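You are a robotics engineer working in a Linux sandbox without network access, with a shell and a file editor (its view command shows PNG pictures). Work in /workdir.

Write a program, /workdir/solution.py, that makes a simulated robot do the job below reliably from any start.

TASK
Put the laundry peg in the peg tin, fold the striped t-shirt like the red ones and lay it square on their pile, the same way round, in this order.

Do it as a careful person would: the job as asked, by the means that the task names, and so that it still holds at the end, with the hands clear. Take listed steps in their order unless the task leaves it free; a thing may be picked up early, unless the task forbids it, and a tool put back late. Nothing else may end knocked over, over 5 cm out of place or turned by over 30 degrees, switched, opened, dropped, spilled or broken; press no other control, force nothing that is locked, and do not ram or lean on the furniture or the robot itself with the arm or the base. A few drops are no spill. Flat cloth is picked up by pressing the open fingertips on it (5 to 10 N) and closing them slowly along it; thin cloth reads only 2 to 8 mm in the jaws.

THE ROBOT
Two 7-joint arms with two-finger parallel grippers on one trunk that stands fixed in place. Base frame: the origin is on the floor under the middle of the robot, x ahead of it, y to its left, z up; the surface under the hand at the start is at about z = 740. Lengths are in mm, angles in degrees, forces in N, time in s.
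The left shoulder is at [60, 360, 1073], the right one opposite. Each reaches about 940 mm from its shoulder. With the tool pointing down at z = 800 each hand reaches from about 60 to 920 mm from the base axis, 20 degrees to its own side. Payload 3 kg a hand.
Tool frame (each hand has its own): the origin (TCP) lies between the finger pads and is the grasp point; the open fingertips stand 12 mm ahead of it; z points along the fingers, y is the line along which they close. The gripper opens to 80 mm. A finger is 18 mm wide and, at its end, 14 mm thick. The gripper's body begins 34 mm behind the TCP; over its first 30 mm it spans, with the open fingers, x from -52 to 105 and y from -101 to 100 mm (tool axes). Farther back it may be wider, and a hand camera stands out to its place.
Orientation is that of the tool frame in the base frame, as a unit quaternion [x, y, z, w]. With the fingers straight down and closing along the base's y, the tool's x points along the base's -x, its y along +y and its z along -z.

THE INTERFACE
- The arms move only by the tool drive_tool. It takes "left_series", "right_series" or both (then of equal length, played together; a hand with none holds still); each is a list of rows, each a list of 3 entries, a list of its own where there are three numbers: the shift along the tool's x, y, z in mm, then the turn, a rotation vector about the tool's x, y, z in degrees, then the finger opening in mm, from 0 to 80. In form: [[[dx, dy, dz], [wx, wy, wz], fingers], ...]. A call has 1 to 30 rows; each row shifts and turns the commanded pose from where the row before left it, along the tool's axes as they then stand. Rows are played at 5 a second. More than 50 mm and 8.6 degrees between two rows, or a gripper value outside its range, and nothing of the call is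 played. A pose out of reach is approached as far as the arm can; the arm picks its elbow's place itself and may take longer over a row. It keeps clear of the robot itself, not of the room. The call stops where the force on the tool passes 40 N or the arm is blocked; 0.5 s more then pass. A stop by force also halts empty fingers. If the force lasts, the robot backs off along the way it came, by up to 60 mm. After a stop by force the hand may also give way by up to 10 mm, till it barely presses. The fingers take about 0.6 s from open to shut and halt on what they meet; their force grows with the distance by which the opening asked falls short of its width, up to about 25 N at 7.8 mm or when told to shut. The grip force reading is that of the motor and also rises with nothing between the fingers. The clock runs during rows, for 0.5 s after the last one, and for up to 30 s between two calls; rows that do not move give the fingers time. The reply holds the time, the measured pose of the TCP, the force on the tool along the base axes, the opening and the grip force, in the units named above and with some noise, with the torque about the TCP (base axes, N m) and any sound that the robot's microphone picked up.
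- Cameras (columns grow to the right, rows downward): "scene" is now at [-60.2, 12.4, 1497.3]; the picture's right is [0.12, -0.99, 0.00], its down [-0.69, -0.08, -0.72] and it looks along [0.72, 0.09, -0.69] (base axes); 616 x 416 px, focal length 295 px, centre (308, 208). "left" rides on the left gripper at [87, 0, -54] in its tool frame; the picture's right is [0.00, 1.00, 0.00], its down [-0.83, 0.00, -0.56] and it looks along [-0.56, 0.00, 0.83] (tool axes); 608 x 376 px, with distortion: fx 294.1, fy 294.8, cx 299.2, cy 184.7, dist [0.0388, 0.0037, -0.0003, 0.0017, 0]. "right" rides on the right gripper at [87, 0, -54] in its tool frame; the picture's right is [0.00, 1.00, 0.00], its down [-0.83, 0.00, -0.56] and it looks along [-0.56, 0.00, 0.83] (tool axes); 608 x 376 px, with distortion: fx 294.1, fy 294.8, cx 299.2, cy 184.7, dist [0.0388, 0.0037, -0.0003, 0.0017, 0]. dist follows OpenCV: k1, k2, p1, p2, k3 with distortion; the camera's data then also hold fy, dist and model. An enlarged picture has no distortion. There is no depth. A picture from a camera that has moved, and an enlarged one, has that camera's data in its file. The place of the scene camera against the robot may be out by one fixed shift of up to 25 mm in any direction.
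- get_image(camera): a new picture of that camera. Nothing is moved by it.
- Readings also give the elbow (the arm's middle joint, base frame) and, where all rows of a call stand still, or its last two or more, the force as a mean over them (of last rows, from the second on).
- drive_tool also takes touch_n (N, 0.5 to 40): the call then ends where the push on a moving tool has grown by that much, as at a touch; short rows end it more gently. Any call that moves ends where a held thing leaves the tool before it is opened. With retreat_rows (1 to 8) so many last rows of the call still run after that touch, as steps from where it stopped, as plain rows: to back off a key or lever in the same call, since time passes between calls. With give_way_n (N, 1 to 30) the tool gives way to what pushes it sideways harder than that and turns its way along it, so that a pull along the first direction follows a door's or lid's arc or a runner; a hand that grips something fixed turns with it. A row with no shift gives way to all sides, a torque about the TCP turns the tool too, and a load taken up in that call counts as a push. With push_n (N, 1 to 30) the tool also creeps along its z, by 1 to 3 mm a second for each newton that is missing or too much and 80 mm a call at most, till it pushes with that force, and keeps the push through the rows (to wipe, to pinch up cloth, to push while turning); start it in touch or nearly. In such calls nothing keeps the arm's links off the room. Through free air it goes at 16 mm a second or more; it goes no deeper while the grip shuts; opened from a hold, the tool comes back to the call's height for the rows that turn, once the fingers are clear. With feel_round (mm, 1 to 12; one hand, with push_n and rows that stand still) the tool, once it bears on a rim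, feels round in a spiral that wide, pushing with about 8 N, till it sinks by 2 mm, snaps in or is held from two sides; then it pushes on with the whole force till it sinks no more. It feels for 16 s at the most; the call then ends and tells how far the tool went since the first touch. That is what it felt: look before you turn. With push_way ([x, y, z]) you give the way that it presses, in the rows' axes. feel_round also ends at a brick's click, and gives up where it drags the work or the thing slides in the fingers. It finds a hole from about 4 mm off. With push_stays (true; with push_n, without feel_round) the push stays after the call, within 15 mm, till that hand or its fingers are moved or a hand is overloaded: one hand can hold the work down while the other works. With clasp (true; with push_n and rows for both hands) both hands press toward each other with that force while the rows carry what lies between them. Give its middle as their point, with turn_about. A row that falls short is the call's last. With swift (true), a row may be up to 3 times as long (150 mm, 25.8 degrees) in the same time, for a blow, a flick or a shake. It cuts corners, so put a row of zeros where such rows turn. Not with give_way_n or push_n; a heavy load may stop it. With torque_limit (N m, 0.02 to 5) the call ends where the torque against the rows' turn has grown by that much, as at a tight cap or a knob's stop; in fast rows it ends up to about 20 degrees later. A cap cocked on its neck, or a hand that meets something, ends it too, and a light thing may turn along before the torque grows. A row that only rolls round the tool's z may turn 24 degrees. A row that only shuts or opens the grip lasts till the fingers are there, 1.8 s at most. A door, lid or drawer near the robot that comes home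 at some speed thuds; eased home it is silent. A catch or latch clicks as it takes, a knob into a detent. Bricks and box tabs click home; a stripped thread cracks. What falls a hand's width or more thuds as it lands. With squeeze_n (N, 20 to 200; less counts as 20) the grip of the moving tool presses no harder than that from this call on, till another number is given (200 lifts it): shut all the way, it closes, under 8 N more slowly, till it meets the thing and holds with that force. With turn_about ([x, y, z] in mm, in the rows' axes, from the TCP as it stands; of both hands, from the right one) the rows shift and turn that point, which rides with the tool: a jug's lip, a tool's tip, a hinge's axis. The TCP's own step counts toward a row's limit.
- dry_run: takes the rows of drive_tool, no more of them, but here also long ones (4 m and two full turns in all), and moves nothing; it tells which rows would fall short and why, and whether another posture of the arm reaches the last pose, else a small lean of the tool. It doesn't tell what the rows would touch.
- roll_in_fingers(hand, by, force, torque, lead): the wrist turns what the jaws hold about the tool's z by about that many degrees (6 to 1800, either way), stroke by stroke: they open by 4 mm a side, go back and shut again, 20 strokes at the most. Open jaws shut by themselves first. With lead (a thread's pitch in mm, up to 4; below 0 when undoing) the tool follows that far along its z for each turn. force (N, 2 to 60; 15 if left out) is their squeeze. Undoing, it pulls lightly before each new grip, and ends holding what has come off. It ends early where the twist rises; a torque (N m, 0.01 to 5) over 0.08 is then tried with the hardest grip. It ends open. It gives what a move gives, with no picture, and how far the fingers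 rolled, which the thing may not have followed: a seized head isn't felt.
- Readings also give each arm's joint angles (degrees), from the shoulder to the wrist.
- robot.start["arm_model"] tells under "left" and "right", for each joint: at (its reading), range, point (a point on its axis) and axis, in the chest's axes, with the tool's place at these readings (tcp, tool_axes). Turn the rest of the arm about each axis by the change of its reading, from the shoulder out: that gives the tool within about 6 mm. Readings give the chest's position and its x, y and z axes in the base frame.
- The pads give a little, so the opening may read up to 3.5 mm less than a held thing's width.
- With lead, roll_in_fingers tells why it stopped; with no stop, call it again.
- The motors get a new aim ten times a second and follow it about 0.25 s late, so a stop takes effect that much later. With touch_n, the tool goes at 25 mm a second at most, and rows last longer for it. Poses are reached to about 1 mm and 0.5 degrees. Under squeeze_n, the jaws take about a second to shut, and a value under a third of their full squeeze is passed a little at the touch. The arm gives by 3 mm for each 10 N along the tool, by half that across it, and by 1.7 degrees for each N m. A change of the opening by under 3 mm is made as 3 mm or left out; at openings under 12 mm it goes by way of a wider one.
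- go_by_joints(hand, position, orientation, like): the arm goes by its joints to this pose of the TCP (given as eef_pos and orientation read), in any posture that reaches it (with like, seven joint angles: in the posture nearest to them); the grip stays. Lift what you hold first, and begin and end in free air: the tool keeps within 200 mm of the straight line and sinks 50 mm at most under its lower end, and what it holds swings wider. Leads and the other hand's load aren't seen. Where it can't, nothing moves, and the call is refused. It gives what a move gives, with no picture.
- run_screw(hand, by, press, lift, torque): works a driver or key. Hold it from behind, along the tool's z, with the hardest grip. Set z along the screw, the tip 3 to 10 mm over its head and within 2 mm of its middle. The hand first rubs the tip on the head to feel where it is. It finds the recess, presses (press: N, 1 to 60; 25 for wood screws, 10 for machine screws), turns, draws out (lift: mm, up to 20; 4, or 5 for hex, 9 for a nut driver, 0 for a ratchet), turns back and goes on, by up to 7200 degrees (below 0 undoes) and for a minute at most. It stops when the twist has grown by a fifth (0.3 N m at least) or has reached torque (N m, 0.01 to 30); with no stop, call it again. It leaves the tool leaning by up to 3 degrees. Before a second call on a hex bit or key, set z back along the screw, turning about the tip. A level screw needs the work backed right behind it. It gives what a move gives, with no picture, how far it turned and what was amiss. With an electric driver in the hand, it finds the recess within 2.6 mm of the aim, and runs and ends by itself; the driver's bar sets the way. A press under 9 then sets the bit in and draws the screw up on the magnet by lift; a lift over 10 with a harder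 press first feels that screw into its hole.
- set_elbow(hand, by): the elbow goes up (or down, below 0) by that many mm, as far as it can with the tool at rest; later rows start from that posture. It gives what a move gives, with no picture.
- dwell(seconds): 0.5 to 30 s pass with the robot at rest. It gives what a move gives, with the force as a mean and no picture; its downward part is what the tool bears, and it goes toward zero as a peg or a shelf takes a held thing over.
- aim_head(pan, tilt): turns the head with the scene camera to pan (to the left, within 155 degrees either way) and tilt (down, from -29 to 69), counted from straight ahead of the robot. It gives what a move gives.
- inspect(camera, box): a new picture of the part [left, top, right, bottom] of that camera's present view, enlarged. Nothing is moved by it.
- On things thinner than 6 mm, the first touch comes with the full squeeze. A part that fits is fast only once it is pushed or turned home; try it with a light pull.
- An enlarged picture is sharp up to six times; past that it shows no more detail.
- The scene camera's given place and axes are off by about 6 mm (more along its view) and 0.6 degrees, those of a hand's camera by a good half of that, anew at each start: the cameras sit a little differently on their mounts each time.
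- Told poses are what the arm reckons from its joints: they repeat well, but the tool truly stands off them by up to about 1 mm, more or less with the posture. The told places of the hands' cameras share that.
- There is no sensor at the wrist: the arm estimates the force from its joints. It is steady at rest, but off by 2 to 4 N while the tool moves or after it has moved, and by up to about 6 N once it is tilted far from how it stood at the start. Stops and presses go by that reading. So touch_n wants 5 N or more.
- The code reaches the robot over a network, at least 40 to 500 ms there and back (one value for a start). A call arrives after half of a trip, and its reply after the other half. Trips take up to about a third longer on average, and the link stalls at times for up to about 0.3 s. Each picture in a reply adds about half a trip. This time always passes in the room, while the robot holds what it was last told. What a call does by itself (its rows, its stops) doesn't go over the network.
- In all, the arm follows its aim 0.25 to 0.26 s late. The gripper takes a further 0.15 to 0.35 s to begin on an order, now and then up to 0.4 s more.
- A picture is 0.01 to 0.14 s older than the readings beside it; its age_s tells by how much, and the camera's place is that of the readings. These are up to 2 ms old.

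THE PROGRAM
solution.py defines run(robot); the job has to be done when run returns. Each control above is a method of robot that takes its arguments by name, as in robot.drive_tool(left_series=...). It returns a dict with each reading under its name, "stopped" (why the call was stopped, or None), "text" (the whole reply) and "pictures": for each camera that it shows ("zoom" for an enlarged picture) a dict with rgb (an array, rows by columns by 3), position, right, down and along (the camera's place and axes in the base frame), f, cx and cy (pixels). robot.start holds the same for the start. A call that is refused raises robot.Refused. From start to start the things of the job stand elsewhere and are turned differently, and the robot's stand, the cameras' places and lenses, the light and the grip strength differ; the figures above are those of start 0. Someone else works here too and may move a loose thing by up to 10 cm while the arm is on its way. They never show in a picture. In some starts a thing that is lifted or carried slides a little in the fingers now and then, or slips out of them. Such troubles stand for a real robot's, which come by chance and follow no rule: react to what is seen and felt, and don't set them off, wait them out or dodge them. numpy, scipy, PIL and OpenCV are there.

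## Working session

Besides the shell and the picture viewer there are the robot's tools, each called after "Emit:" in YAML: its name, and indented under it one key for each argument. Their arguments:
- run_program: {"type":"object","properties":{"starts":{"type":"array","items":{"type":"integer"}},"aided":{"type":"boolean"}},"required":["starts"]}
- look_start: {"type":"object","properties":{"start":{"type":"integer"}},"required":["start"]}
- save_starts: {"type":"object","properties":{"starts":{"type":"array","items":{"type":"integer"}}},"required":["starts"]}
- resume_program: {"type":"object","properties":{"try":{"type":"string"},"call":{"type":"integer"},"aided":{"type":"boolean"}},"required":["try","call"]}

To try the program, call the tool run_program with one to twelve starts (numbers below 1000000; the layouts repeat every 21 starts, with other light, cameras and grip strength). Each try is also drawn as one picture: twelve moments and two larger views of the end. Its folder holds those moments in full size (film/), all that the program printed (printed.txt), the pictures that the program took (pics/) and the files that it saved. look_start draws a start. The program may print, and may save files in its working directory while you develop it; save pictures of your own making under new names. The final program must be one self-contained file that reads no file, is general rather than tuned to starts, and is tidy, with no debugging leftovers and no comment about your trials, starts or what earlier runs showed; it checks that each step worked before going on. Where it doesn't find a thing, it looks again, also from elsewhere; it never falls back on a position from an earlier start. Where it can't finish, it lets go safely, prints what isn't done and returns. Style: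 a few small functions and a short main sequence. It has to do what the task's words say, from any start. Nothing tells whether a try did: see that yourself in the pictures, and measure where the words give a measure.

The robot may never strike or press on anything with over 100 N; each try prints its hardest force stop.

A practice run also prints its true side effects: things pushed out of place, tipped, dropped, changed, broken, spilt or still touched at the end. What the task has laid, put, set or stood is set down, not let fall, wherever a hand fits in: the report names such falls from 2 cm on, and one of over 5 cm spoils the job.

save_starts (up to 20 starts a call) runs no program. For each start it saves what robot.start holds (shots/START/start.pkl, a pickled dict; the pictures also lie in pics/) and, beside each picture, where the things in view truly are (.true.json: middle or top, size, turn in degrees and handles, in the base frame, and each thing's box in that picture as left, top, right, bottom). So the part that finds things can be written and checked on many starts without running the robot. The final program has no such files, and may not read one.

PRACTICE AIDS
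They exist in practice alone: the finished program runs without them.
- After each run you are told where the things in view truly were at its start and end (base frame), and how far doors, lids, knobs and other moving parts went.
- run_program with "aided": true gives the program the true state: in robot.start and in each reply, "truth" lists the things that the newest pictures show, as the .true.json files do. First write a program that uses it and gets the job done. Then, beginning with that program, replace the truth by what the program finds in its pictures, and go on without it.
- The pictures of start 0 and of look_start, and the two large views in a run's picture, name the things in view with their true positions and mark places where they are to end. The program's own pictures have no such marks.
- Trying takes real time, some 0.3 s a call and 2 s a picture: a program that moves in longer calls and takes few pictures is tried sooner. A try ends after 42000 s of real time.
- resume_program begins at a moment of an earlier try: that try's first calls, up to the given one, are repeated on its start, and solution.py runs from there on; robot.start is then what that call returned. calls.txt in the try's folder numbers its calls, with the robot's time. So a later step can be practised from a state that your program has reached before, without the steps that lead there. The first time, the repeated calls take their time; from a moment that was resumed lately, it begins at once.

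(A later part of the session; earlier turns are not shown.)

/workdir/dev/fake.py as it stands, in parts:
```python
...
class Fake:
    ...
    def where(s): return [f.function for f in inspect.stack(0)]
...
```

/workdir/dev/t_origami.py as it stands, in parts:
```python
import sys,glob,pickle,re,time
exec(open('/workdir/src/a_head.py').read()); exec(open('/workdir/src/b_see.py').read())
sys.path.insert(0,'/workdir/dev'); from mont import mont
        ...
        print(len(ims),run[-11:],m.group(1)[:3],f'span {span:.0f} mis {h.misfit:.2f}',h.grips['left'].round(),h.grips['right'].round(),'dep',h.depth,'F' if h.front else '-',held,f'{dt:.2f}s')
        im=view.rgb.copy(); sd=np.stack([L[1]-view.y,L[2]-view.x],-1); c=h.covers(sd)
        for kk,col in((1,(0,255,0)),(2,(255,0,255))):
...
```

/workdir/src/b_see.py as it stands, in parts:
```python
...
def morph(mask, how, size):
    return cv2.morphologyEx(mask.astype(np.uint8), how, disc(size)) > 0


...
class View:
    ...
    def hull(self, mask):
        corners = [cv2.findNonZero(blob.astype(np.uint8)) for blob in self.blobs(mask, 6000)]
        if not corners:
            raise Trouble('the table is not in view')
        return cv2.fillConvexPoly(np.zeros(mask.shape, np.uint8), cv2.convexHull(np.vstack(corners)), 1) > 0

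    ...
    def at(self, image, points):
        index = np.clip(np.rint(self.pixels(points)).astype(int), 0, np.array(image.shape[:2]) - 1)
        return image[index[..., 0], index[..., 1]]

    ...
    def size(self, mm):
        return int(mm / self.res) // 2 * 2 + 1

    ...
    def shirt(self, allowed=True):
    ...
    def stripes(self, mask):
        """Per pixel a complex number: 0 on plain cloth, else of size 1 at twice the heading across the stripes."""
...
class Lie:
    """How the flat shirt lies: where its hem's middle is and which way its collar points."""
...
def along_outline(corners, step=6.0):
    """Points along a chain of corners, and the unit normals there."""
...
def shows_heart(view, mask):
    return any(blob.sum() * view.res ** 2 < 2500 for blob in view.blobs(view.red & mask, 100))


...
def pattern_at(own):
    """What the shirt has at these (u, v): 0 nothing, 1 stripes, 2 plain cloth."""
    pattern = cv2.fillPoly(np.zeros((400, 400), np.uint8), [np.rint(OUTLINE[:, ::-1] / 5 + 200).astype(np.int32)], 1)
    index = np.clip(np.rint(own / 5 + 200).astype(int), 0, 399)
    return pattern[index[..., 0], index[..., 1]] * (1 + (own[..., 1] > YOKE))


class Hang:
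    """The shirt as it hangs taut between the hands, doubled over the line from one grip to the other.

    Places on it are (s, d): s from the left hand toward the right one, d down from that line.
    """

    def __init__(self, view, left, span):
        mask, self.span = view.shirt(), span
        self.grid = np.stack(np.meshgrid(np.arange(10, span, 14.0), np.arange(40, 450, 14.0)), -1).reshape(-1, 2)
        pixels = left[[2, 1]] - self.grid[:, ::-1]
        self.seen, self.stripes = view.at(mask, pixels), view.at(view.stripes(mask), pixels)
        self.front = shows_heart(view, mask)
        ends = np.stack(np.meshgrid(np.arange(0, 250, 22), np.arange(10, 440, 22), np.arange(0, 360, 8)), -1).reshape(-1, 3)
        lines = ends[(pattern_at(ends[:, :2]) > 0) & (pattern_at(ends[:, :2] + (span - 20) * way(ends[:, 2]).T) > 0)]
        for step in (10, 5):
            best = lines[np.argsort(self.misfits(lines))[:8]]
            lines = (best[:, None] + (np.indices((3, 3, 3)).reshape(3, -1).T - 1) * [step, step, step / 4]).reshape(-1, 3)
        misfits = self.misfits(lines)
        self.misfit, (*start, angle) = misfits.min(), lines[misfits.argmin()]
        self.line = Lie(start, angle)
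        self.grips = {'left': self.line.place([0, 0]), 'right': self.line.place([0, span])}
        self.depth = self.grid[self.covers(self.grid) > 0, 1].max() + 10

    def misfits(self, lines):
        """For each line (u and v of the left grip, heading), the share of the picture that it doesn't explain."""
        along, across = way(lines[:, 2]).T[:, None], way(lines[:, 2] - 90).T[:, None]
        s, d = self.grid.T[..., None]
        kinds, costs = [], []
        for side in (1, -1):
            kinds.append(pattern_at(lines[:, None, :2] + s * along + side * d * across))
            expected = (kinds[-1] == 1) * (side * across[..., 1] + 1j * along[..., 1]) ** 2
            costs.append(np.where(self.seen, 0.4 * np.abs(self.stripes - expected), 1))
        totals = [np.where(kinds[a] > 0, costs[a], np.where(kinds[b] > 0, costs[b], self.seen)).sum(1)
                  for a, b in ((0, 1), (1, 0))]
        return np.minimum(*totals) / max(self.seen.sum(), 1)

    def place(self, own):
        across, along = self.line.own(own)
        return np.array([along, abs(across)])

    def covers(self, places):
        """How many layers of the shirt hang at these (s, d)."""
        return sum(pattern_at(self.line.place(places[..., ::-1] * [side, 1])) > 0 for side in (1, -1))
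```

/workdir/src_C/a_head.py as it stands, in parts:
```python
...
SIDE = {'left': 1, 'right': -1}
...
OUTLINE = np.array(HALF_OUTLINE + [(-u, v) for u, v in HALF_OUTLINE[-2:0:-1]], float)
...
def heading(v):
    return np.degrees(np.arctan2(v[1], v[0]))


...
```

View /workdir/pics/m1.png

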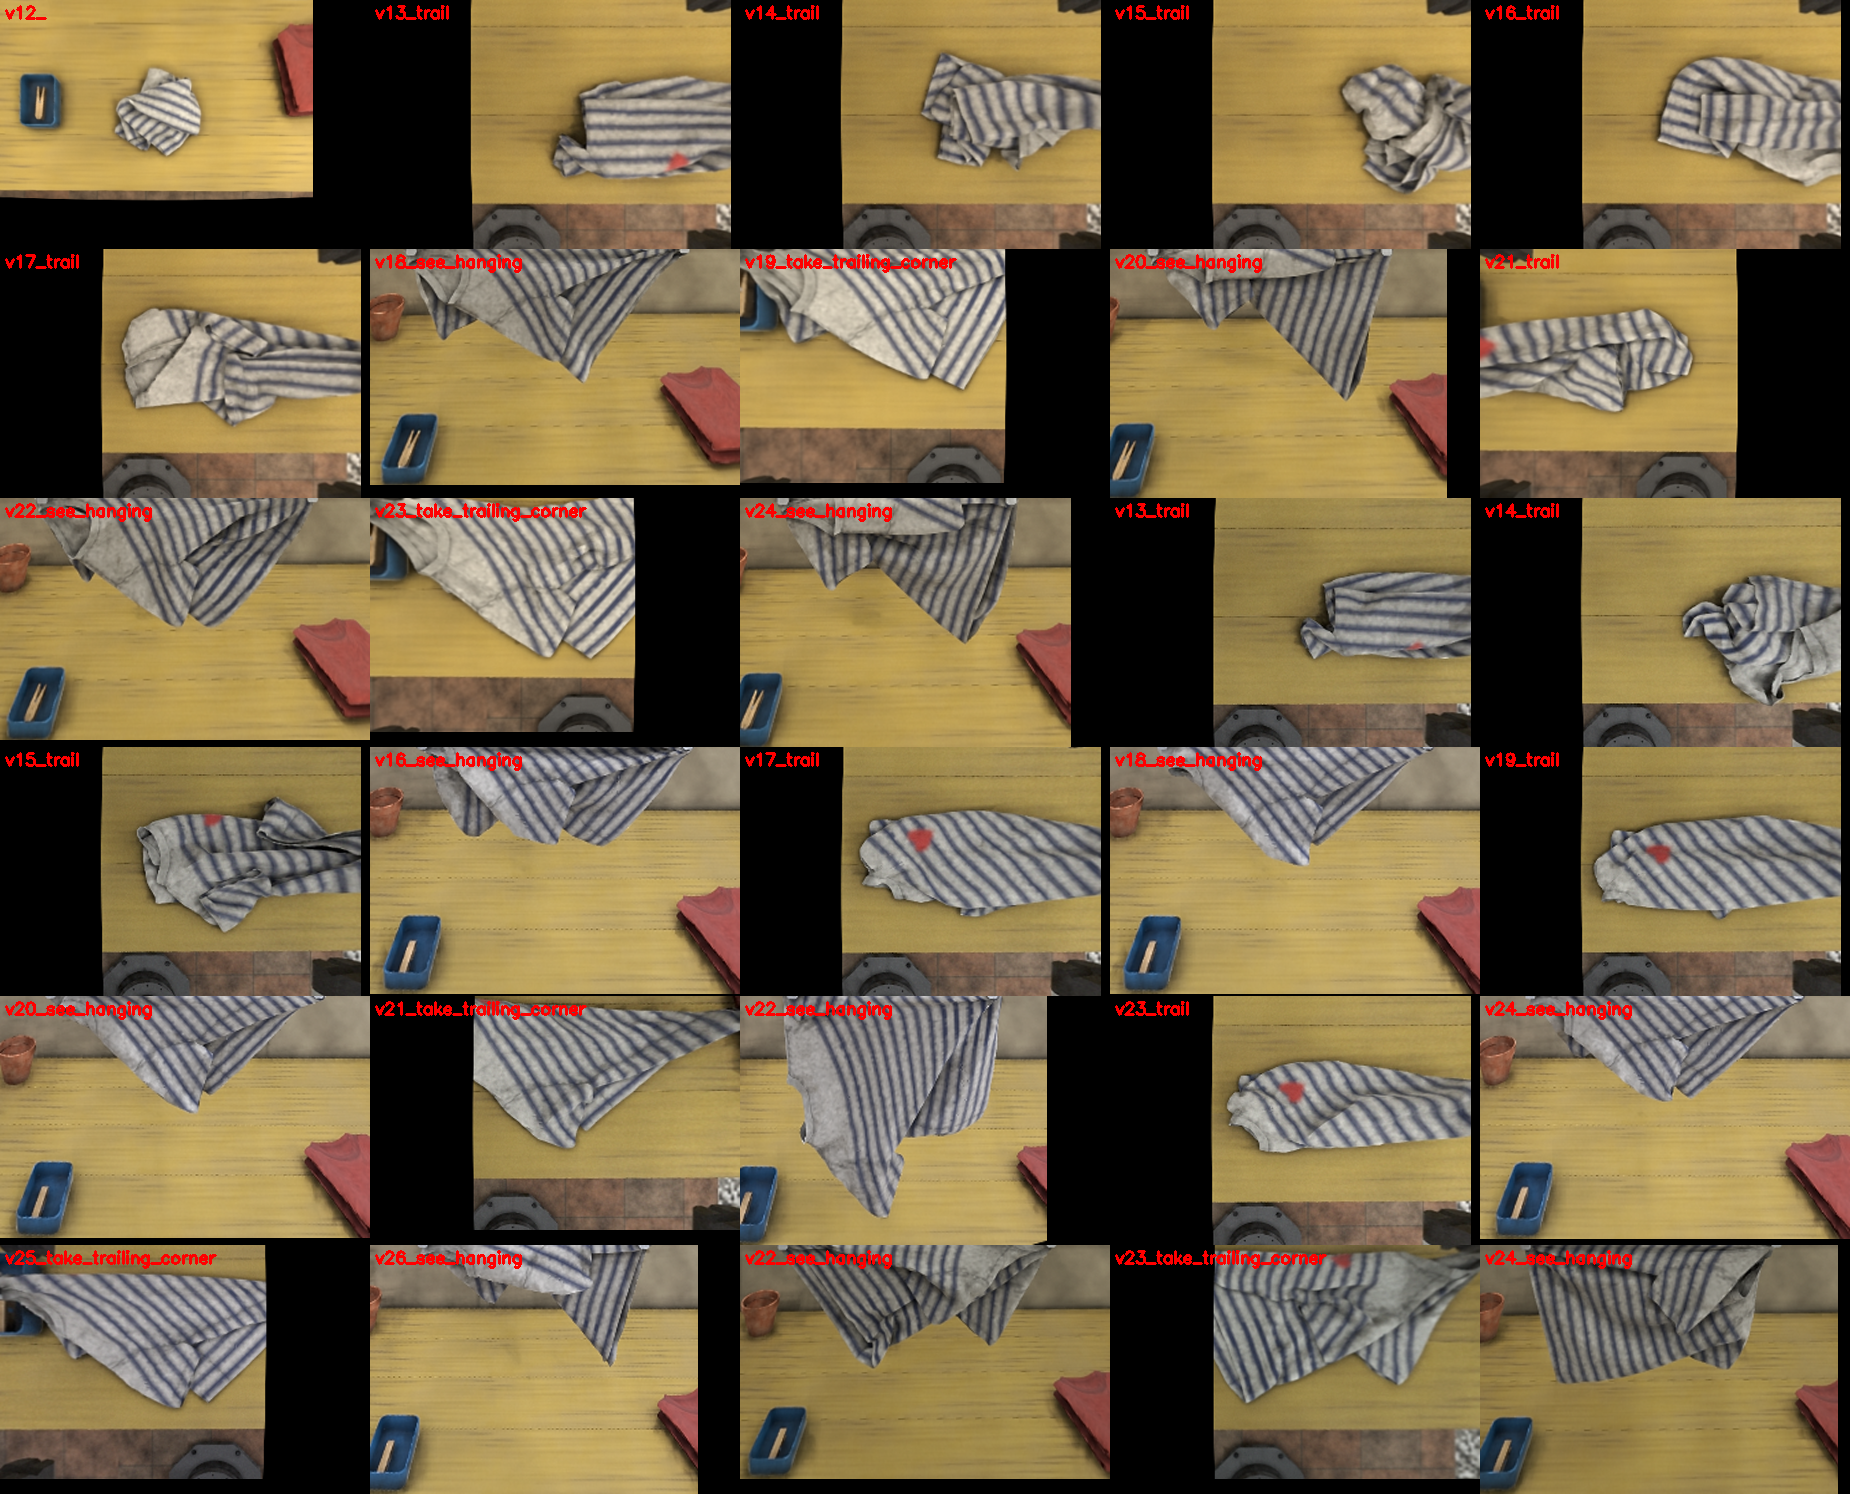

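```bash
cd /workdir; python3 - <<'E'
s=open('src/b_see.py').read()
i=s.index('class Hang:')
s=s[:i]+'''class Hang:
    """The shirt as it hangs taut between the hands, doubled over the line from one grip to the other.

    Places on it are (s, d): s from the left hand toward the right one, d down from that line.
    """

    def __init__(self, view, left, span):
        mask, self.span = view.shirt(), span
        self.grid = np.stack(np.meshgrid(np.arange(10, span, 14.0), np.arange(40, 450, 14.0)), -1).reshape(-1, 2)
        pixels = left[[2, 1]] - self.grid[:, ::-1]
        self.seen, self.stripes = view.at(mask, pixels), view.at(view.stripes(mask), pixels)
        self.front = shows_heart(view, mask)
        rim, normals = along_outline(np.vstack([OUTLINE, OUTLINE[:1]]), 25)
        spots = np.vstack([rim - 12 * normals, (rim - 55 * normals)[::2]])
        pairs = np.array([(a, b) for a in spots[spots[:, 0] > 0] for b in spots])
        nudges = (np.indices((3, 3, 3, 3)).reshape(4, -1).T - 1).reshape(-1, 2, 2)
        for step in (12, 6, 0):
            pairs = pairs[np.abs(np.linalg.norm(pairs[:, 0] - pairs[:, 1], axis=1) - min(0.93 * span, 490)) < 35]
            misfits = self.misfits(pairs)
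            pairs = (pairs[np.argsort(misfits)[:5], None] + step * nudges).reshape(-1, 2, 2)
        self.misfit, self.ends = misfits.min(), pairs[0]
        self.grips = dict(zip(SIDE, self.ends))
        self.depth = self.grid[self.seen, 1].max()

    def own(self, ends, places, side):
        """The (u, v) that hang at these places, on one side of the line."""
        start, run = ends[..., 0, None, :], ends[..., 1, None, :] - ends[..., 0, None, :]
        across = side * run[..., ::-1] * [1, -1] / np.linalg.norm(run, axis=-1, keepdims=True)
        return start + places[:, :1] / self.span * run + places[:, 1:] * across

    def misfits(self, pairs):
        """For each pair of grips, the share of the picture that it doesn't explain."""
        kinds, costs = [], []
        for side in (1, -1):
            kinds.append(pattern_at(self.own(pairs, self.grid, side)))
            run = (pairs[:, 1] - pairs[:, 0]) @ [-side, 1j]
            expected = (kinds[-1] == 1) * (run / np.abs(run))[:, None] ** 2
            costs.append(np.where(self.seen, 0.4 * np.abs(self.stripes - expected), 1))
        totals = [np.where(kinds[a] > 0, costs[a], np.where(kinds[b] > 0, costs[b], self.seen)).sum(1)
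                  for a, b in ((0, 1), (1, 0))]
        return np.minimum(*totals) / max(self.seen.sum(), 1)

    def place(self, own):
        run = self.ends[1] - self.ends[0]
        across, along = Lie(self.ends[0], heading(run)).own(own)
        return np.array([along * self.span / np.linalg.norm(run), abs(across)])

    def layers(self, places):
        return sum((pattern_at(self.own(self.ends, places, side)) > 0).astype(int) for side in (1, -1))

'''
open('src/b_see.py','w').write(s)
t=open('dev/t_origami.py').read().replace("c=h.covers(sd)","c=h.layers(sd.reshape(-1,2)).reshape(sd.shape[:2])")
open('dev/t_origami.py','w').write(t)
E
python3 dev/t_origami.py runs/009* runs/008*
```

```text
0 /009_start0 v12 span 536 mis 0.45 [166.  18.] [-113.  409.] dep 250.0 -  L:H1@8w2.0 R:N@88w2.3 0.21s
1 /009_start0 v14 span 402 mis 0.18 [160.   0.] [154. 394.] dep 376.0 F  L:H0@17w2.3 R:S3@111w2.3 0.35s
2 /009_start0 v16 span 520 mis 0.28 [148.  25.] [-162.  392.] dep 250.0 -  L:H1@24w2.5 R:S3@110w2.2 0.17s
3 /009_start0 v18 span 384 mis 0.22 [183. 360.] [-198.  370.] dep 362.0 -  L:S2@19w3.4 R:S3@71w2.2 0.26s
4 /009_start0 v20 span 282 mis 0.19 [137.  30.] [-154.   32.] dep 418.0 F  L:H1@23w2.2 R:H0@25w2.9 0.15s
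5 /009_start1 v18 span 512 mis 0.33 [ 73. 401.] [-166.    6.] dep 264.0 -  L:N@74w4.0 R:H0@26w2.2 0.16s
6 /009_start1 v20 span 414 mis 0.45 [18. -6.] [-42. 364.] dep 292.0 -  L:N@64w4.0 R:H1@21w3.5 0.24s
7 /009_start1 v22 span 493 mis 0.31 [ 72. 375.] [-148.   12.] dep 250.0 -  L:N@76w3.8 R:H0@93w2.0 0.14s
8 /009_start1 v24 span 406 mis 0.37 [103. 425.] [-122.   83.] dep 278.0 -  L:N@66w3.8 R:H1@72w3.5 0.23s
9 /009_start1 v26 span 494 mis 0.33 [ 85. 395.] [-166.   -6.] dep 250.0 -  L:N@75w3.8 R:H0@78w2.8 0.15s
10 009_start15 v18 span 528 mis 0.34 [203. 345.] [-154.   33.] dep 278.0 -  L:S3@18w4.0 R:H1@22w2.3 0.15s
11 009_start15 v22 span 518 mis 0.43 [142.  49.] [-135.  410.] dep 250.0 -  L:H1@31w2.9 R:N@16w1.9 0.16s
12 009_start15 v24 span 454 mis 0.28 [118.  24.] [ 15. 438.] dep 264.0 -  L:H0@17w3.1 R:N@15w1.9 0.31s
13 /009_start2 v16 span 482 mis 0.46 [ 90. 363.] [-166.   26.] dep 194.0 -  L:N@73w2.4 R:H0@18w2.8 0.20s
14 /009_start2 v18 span 481 mis 0.45 [166.  50.] [-162.  398.] dep 236.0 -  L:N@127w2.2 R:H0@35w2.8 0.21s
15 /009_start2 v20 span 495 mis 0.48 [160.  49.] [-156.  398.] dep 236.0 -  L:N@116w4.4 R:H0@37w2.8 0.20s
16 /009_start2 v22 span 357 mis 0.22 [150. 368.] [81. 18.] dep 418.0 -  L:S3@47w4.4 R:H0@42w2.8 0.25s
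17 /009_start2 v24 span 491 mis 0.51 [166.  49.] [-162.  398.] dep 208.0 -  L:N@89w6.0 R:H0@37w2.8 0.18s
18 /009_start2 v26 span 398 mis 0.77 [ 0. 37.] [ -3. 407.] dep 222.0 -  L:N@86w6.0 R:H1@32w2.6 0.31s
19 /009_start2 v28 span 484 mis 0.42 [ 96. 351.] [-166.   24.] dep 236.0 -  L:N@89w4.8 R:H0@25w4.4 0.20s
20 /009_start3 v11 span 550 mis 0.86 [126. 420.] [-166.   38.] dep 376.0 -  L:S3@168w3.0 R:S3@500w0.8 0.17s
21 /009_start3 v15 span 507 mis 0.40 [166.  43.] [-147.  404.] dep 222.0 -  L:H0@14w3.2 R:N@60w3.8 0.21s
22 /009_start3 v17 span 391 mis 0.18 [124.  12.] [ 72. 381.] dep 306.0 -  L:H1@20w3.2 R:N@44w3.8 0.37s
23 /009_start3 v19 span 497 mis 0.33 [148.  62.] [-147.  410.] dep 222.0 -  L:H0@18w4.2 R:N@59w3.8 0.21s
24 /009_start3 v21 span 391 mis 0.18 [123.  12.] [ 78. 369.] dep 306.0 -  L:H1@13w3.4 R:N@45w3.8 0.31s
25 /009_start3 v23 span 520 mis 0.55 [166.   6.] [-113.  397.] dep 222.0 -  L:H0@19w3.0 R:N@71w3.7 0.16s
26 /009_start3 v25 span 397 mis 0.23 [119.   6.] [ 84. 345.] dep 306.0 -  L:H1@27w3.5 R:N@60w3.8 0.26s
27 /009_start3 v27 span 516 mis 0.52 [166.   6.] [-113.  397.] dep 222.0 -  L:H0@22w4.2 R:N@71w3.7 0.14s
28 /008_start0 v18 span 511 mis 0.32 [191. 351.] [-166.   55.] dep 250.0 F  L:S2@5w4.1 R:H0@22w3.2 0.11s
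29 /008_start0 v20 span 425 mis 0.19 [223. 310.] [-205.  350.] dep 348.0 -  L:S2@5w4.1 R:S3@41w3.4 0.19s
30 /008_start1 v21 span 455 mis 0.20 [224. 337.] [-224.  325.] dep 334.0 -  L:S2@12w4.0 R:S3@16w3.2 0.16s
31 /008_start1 v26 span 465 mis 0.15 [229. 298.] [-236.  329.] dep 320.0 F  L:S3@12w4.8 R:S2@20w3.0 0.15s
32 008_start13 v16 span 437 mis 0.27 [112.  43.] [-144.  398.] dep 264.0 -  L:H0@34w3.2 R:S2@94w3.6 0.23s
33 008_start15 v15 span 450 mis 0.21 [224. 338.] [-224.  319.] dep 334.0 -  L:S2@15w3.4 R:S3@18w3.5 0.16s
34 008_start15 v21 span 448 mis 0.51 [159.  81.] [-168.  392.] dep 208.0 -  L:H1@17w6.2 R:S3@16w3.7 0.16s
35 008_start15 v23 span 306 mis 0.17 [124.  18.] [192. 310.] dep 446.0 F  L:H0@16w3.7 R:S3@16w3.7 0.15s
36 /008_start3 v12 span 414 mis 0.81 [ 0. 18.] [  3. 437.] dep 180.0 -  L:S2@19w4.0 R:S3@27w4.3 0.21s
```

View /workdir/pics/m1.png

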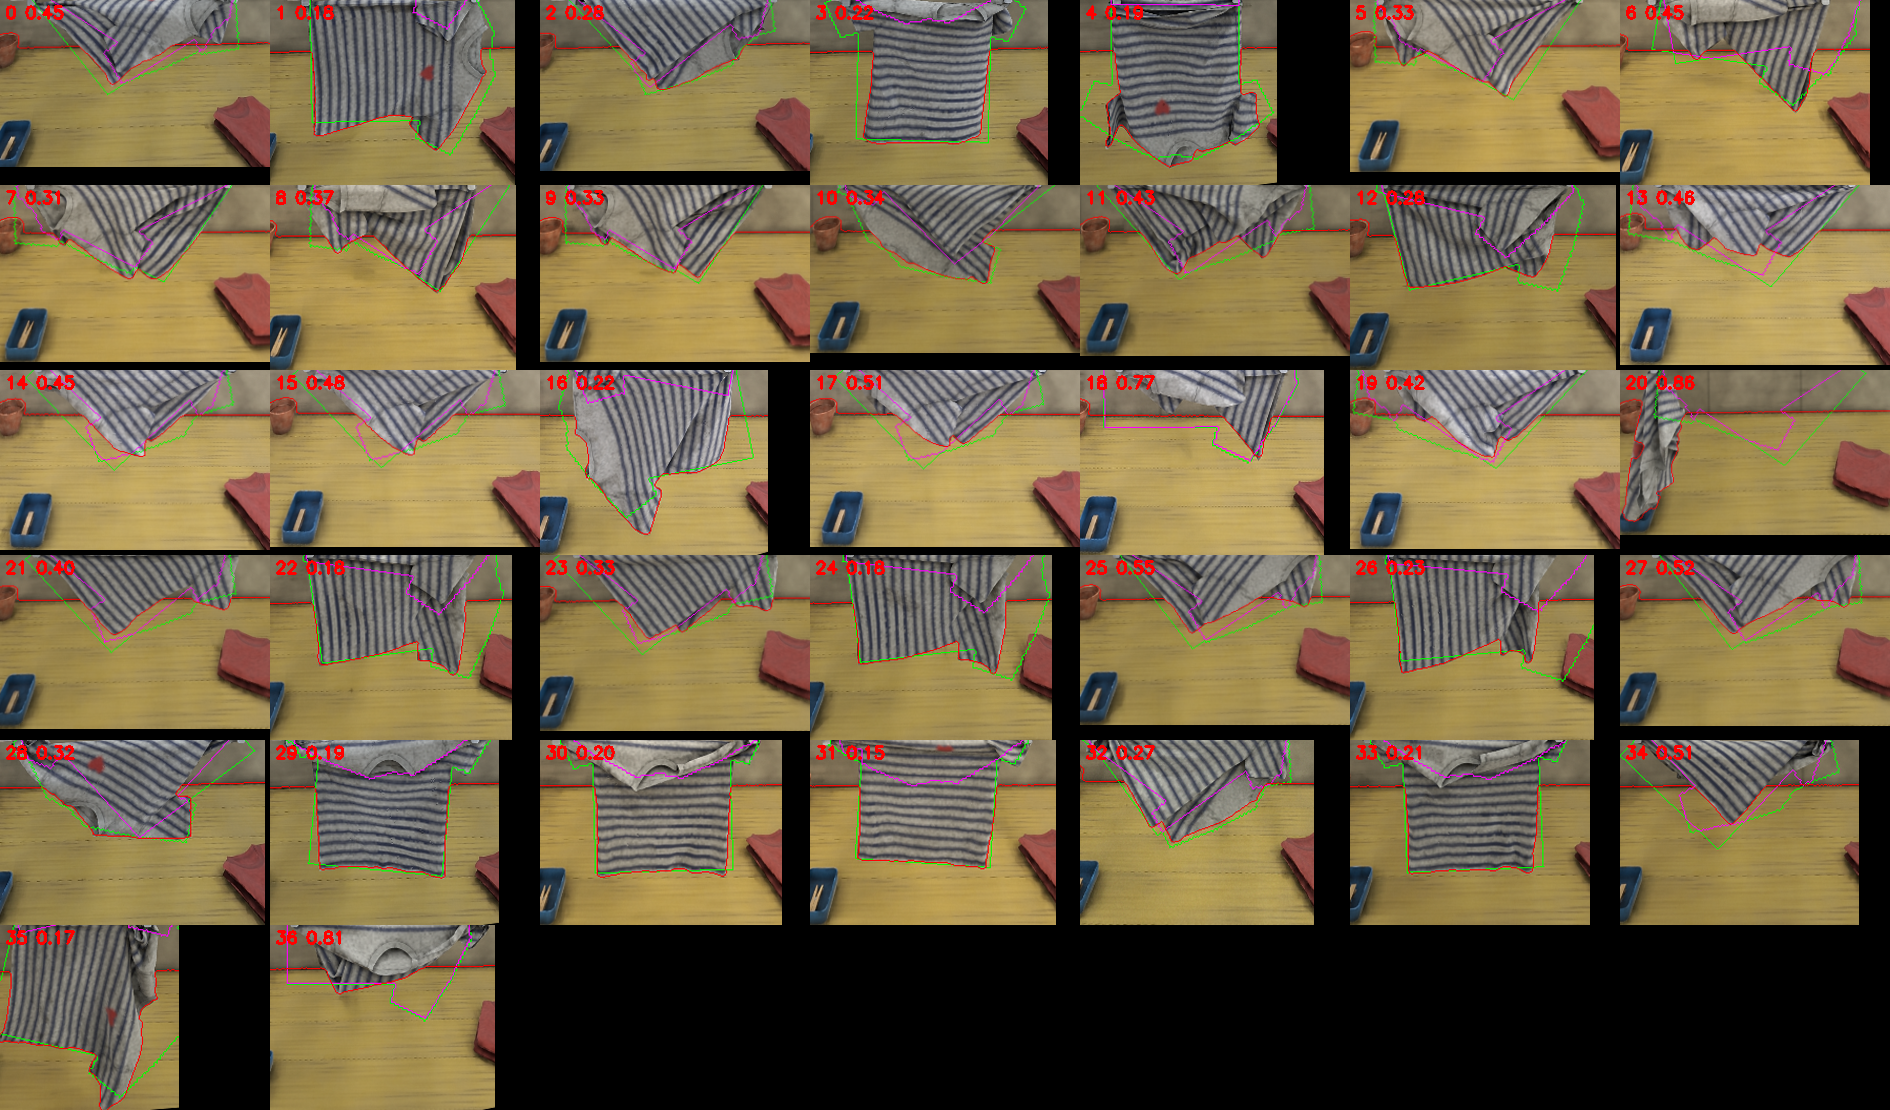

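```bash
cd /workdir; python3 - <<'E'
s=open('src/b_see.py').read()
s=s.replace("""        self.seen, self.stripes = view.at(mask, pixels), view.at(view.stripes(mask), pixels)
""","""        self.stripes = view.at(view.stripes(mask), pixels)
        self.filled = view.at(mask, pixels)
        sure = view.at(view.hull(morph(view.table, cv2.MORPH_OPEN, view.size(24))), pixels)
        self.seen = self.filled & (sure | (np.abs(self.stripes) > 0.6))      # plain cloth looks like the wall
""")
s=s.replace("costs.append(np.where(self.seen, 0.4 * np.abs(self.stripes - expected), 1))","costs.append(np.where(self.filled, 0.5 * np.abs(self.stripes - expected), 0.7))")
s=s.replace("across = side * run[..., ::-1] * [1, -1] / np.linalg.norm(run, axis=-1, keepdims=True)","across = side * run[..., ::-1] * [1, -1] * self.span / (run ** 2).sum(-1, keepdims=True)")
s=s.replace("return np.array([along * self.span / np.linalg.norm(run), abs(across)])","stretch = self.span / np.linalg.norm(run)\n        return np.array([along * stretch, abs(across) / stretch])")
open('src/b_see.py','w').write(s)
E
python3 dev/t_origami.py runs/009* runs/008*
```

```text
0 /009_start0 v12 span 536 mis 0.36 [166.  18.] [-101.  397.] dep 250.0 -  L:H1@8w2.0 R:N@88w2.3 0.16s
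1 /009_start0 v14 span 402 mis 0.20 [160.  -6.] [149. 397.] dep 376.0 F  L:H0@17w2.3 R:S3@111w2.3 0.34s
2 /009_start0 v16 span 520 mis 0.22 [137.  18.] [-162.  392.] dep 250.0 -  L:H1@24w2.5 R:S3@110w2.2 0.16s
3 /009_start0 v18 span 384 mis 0.22 [203. 357.] [-183.  372.] dep 362.0 -  L:S2@19w3.4 R:S3@71w2.2 0.29s
4 /009_start0 v20 span 282 mis 0.22 [143.  -6.] [-130.   14.] dep 418.0 F  L:H1@23w2.2 R:H0@25w2.9 0.14s
5 /009_start1 v18 span 512 mis 0.33 [ 79. 395.] [-166.   -0.] dep 264.0 -  L:N@74w4.0 R:H0@26w2.2 0.15s
6 /009_start1 v20 span 414 mis 0.51 [ 18. 390.] [-117.   39.] dep 292.0 -  L:N@64w4.0 R:H1@21w3.5 0.25s
7 /009_start1 v22 span 493 mis 0.41 [ 67. 395.] [-166.   -6.] dep 250.0 -  L:N@76w3.8 R:H0@93w2.0 0.16s
8 /009_start1 v24 span 406 mis 0.47 [ 69. 417.] [-122.   83.] dep 278.0 -  L:N@66w3.8 R:H1@72w3.5 0.25s
9 /009_start1 v26 span 494 mis 0.36 [ 73. 395.] [-160.   -6.] dep 250.0 -  L:N@75w3.8 R:H0@78w2.8 0.19s
10 009_start15 v18 span 528 mis 0.25 [227. 345.] [-154.   20.] dep 278.0 -  L:S3@18w4.0 R:H1@22w2.3 0.16s
11 009_start15 v22 span 518 mis 0.51 [130.  30.] [-79. 442.] dep 250.0 -  L:H1@31w2.9 R:N@16w1.9 0.14s
12 009_start15 v24 span 454 mis 0.31 [136.  31.] [ 27. 444.] dep 264.0 -  L:H0@17w3.1 R:N@15w1.9 0.19s
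13 /009_start2 v16 span 482 mis 0.41 [ 78. 369.] [-160.   26.] dep 194.0 -  L:N@73w2.4 R:H0@18w2.8 0.14s
14 /009_start2 v18 span 481 mis 0.37 [105. 335.] [-166.   20.] dep 236.0 -  L:N@127w2.2 R:H0@35w2.8 0.16s
15 /009_start2 v20 span 495 mis 0.36 [105. 347.] [-166.   18.] dep 236.0 -  L:N@116w4.4 R:H0@37w2.8 0.12s
16 /009_start2 v22 span 357 mis 0.26 [156. 368.] [81. 12.] dep 418.0 -  L:S3@47w4.4 R:H0@42w2.8 0.24s
17 /009_start2 v24 span 491 mis 0.38 [ 84. 357.] [-166.   12.] dep 208.0 -  L:N@89w6.0 R:H0@37w2.8 0.16s
18 /009_start2 v26 span 398 mis 0.81 [221. 321.] [-85. 177.] dep 222.0 -  L:N@86w6.0 R:H1@32w2.6 0.23s
19 /009_start2 v28 span 484 mis 0.35 [ 96. 351.] [-166.   24.] dep 236.0 -  L:N@89w4.8 R:H0@25w4.4 0.14s
20 /009_start3 v11 span 550 mis 2.36 [ 91. 395.] [-166.   18.] dep 376.0 -  L:S3@168w3.0 R:S3@500w0.8 0.08s
21 /009_start3 v15 span 507 mis 0.26 [160.  31.] [-111.  374.] dep 222.0 -  L:H0@14w3.2 R:N@60w3.8 0.11s
22 /009_start3 v17 span 391 mis 0.19 [142.   6.] [111. 359.] dep 306.0 -  L:H1@20w3.2 R:N@44w3.8 0.30s
23 /009_start3 v19 span 497 mis 0.21 [154.  37.] [-111.  374.] dep 222.0 -  L:H0@18w4.2 R:N@59w3.8 0.18s
24 /009_start3 v21 span 391 mis 0.19 [142.   6.] [111. 359.] dep 306.0 -  L:H1@13w3.4 R:N@45w3.8 0.37s
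25 /009_start3 v23 span 520 mis 0.40 [166.  18.] [-95. 385.] dep 222.0 -  L:H0@19w3.0 R:N@71w3.7 0.17s
26 /009_start3 v25 span 397 mis 0.22 [166.   0.] [141. 347.] dep 306.0 -  L:H1@27w3.5 R:N@60w3.8 0.29s
27 /009_start3 v27 span 516 mis 0.36 [166.  19.] [-89. 385.] dep 222.0 -  L:H0@22w4.2 R:N@71w3.7 0.16s
28 /008_start0 v18 span 511 mis 0.31 [199. 272.] [-166.   24.] dep 250.0 F  L:S2@5w4.1 R:H0@22w3.2 0.18s
29 /008_start0 v20 span 425 mis 0.20 [218. 313.] [-199.  356.] dep 348.0 -  L:S2@5w4.1 R:S3@41w3.4 0.35s
30 /008_start1 v21 span 455 mis 0.21 [230. 343.] [-224.  337.] dep 334.0 -  L:S2@12w4.0 R:S3@16w3.2 0.29s
31 /008_start1 v26 span 465 mis 0.10 [229. 304.] [-230.  329.] dep 320.0 F  L:S3@12w4.8 R:S2@20w3.0 0.28s
32 008_start13 v16 span 437 mis 0.24 [87. 44.] [-132.  374.] dep 264.0 -  L:H0@34w3.2 R:S2@94w3.6 0.38s
33 008_start15 v15 span 450 mis 0.21 [221. 339.] [-224.  323.] dep 334.0 -  L:S2@15w3.4 R:S3@18w3.5 0.26s
34 008_start15 v21 span 448 mis 0.43 [141. 106.] [-144.  362.] dep 208.0 -  L:H1@17w6.2 R:S3@16w3.7 0.25s
35 008_start15 v23 span 306 mis 0.17 [155.  24.] [217. 301.] dep 446.0 F  L:H0@16w3.7 R:S3@16w3.7 0.17s
36 /008_start3 v12 span 414 mis 0.89 [ 85. 194.] [-248.  305.] dep 180.0 -  L:S2@19w4.0 R:S3@27w4.3 0.20s
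```

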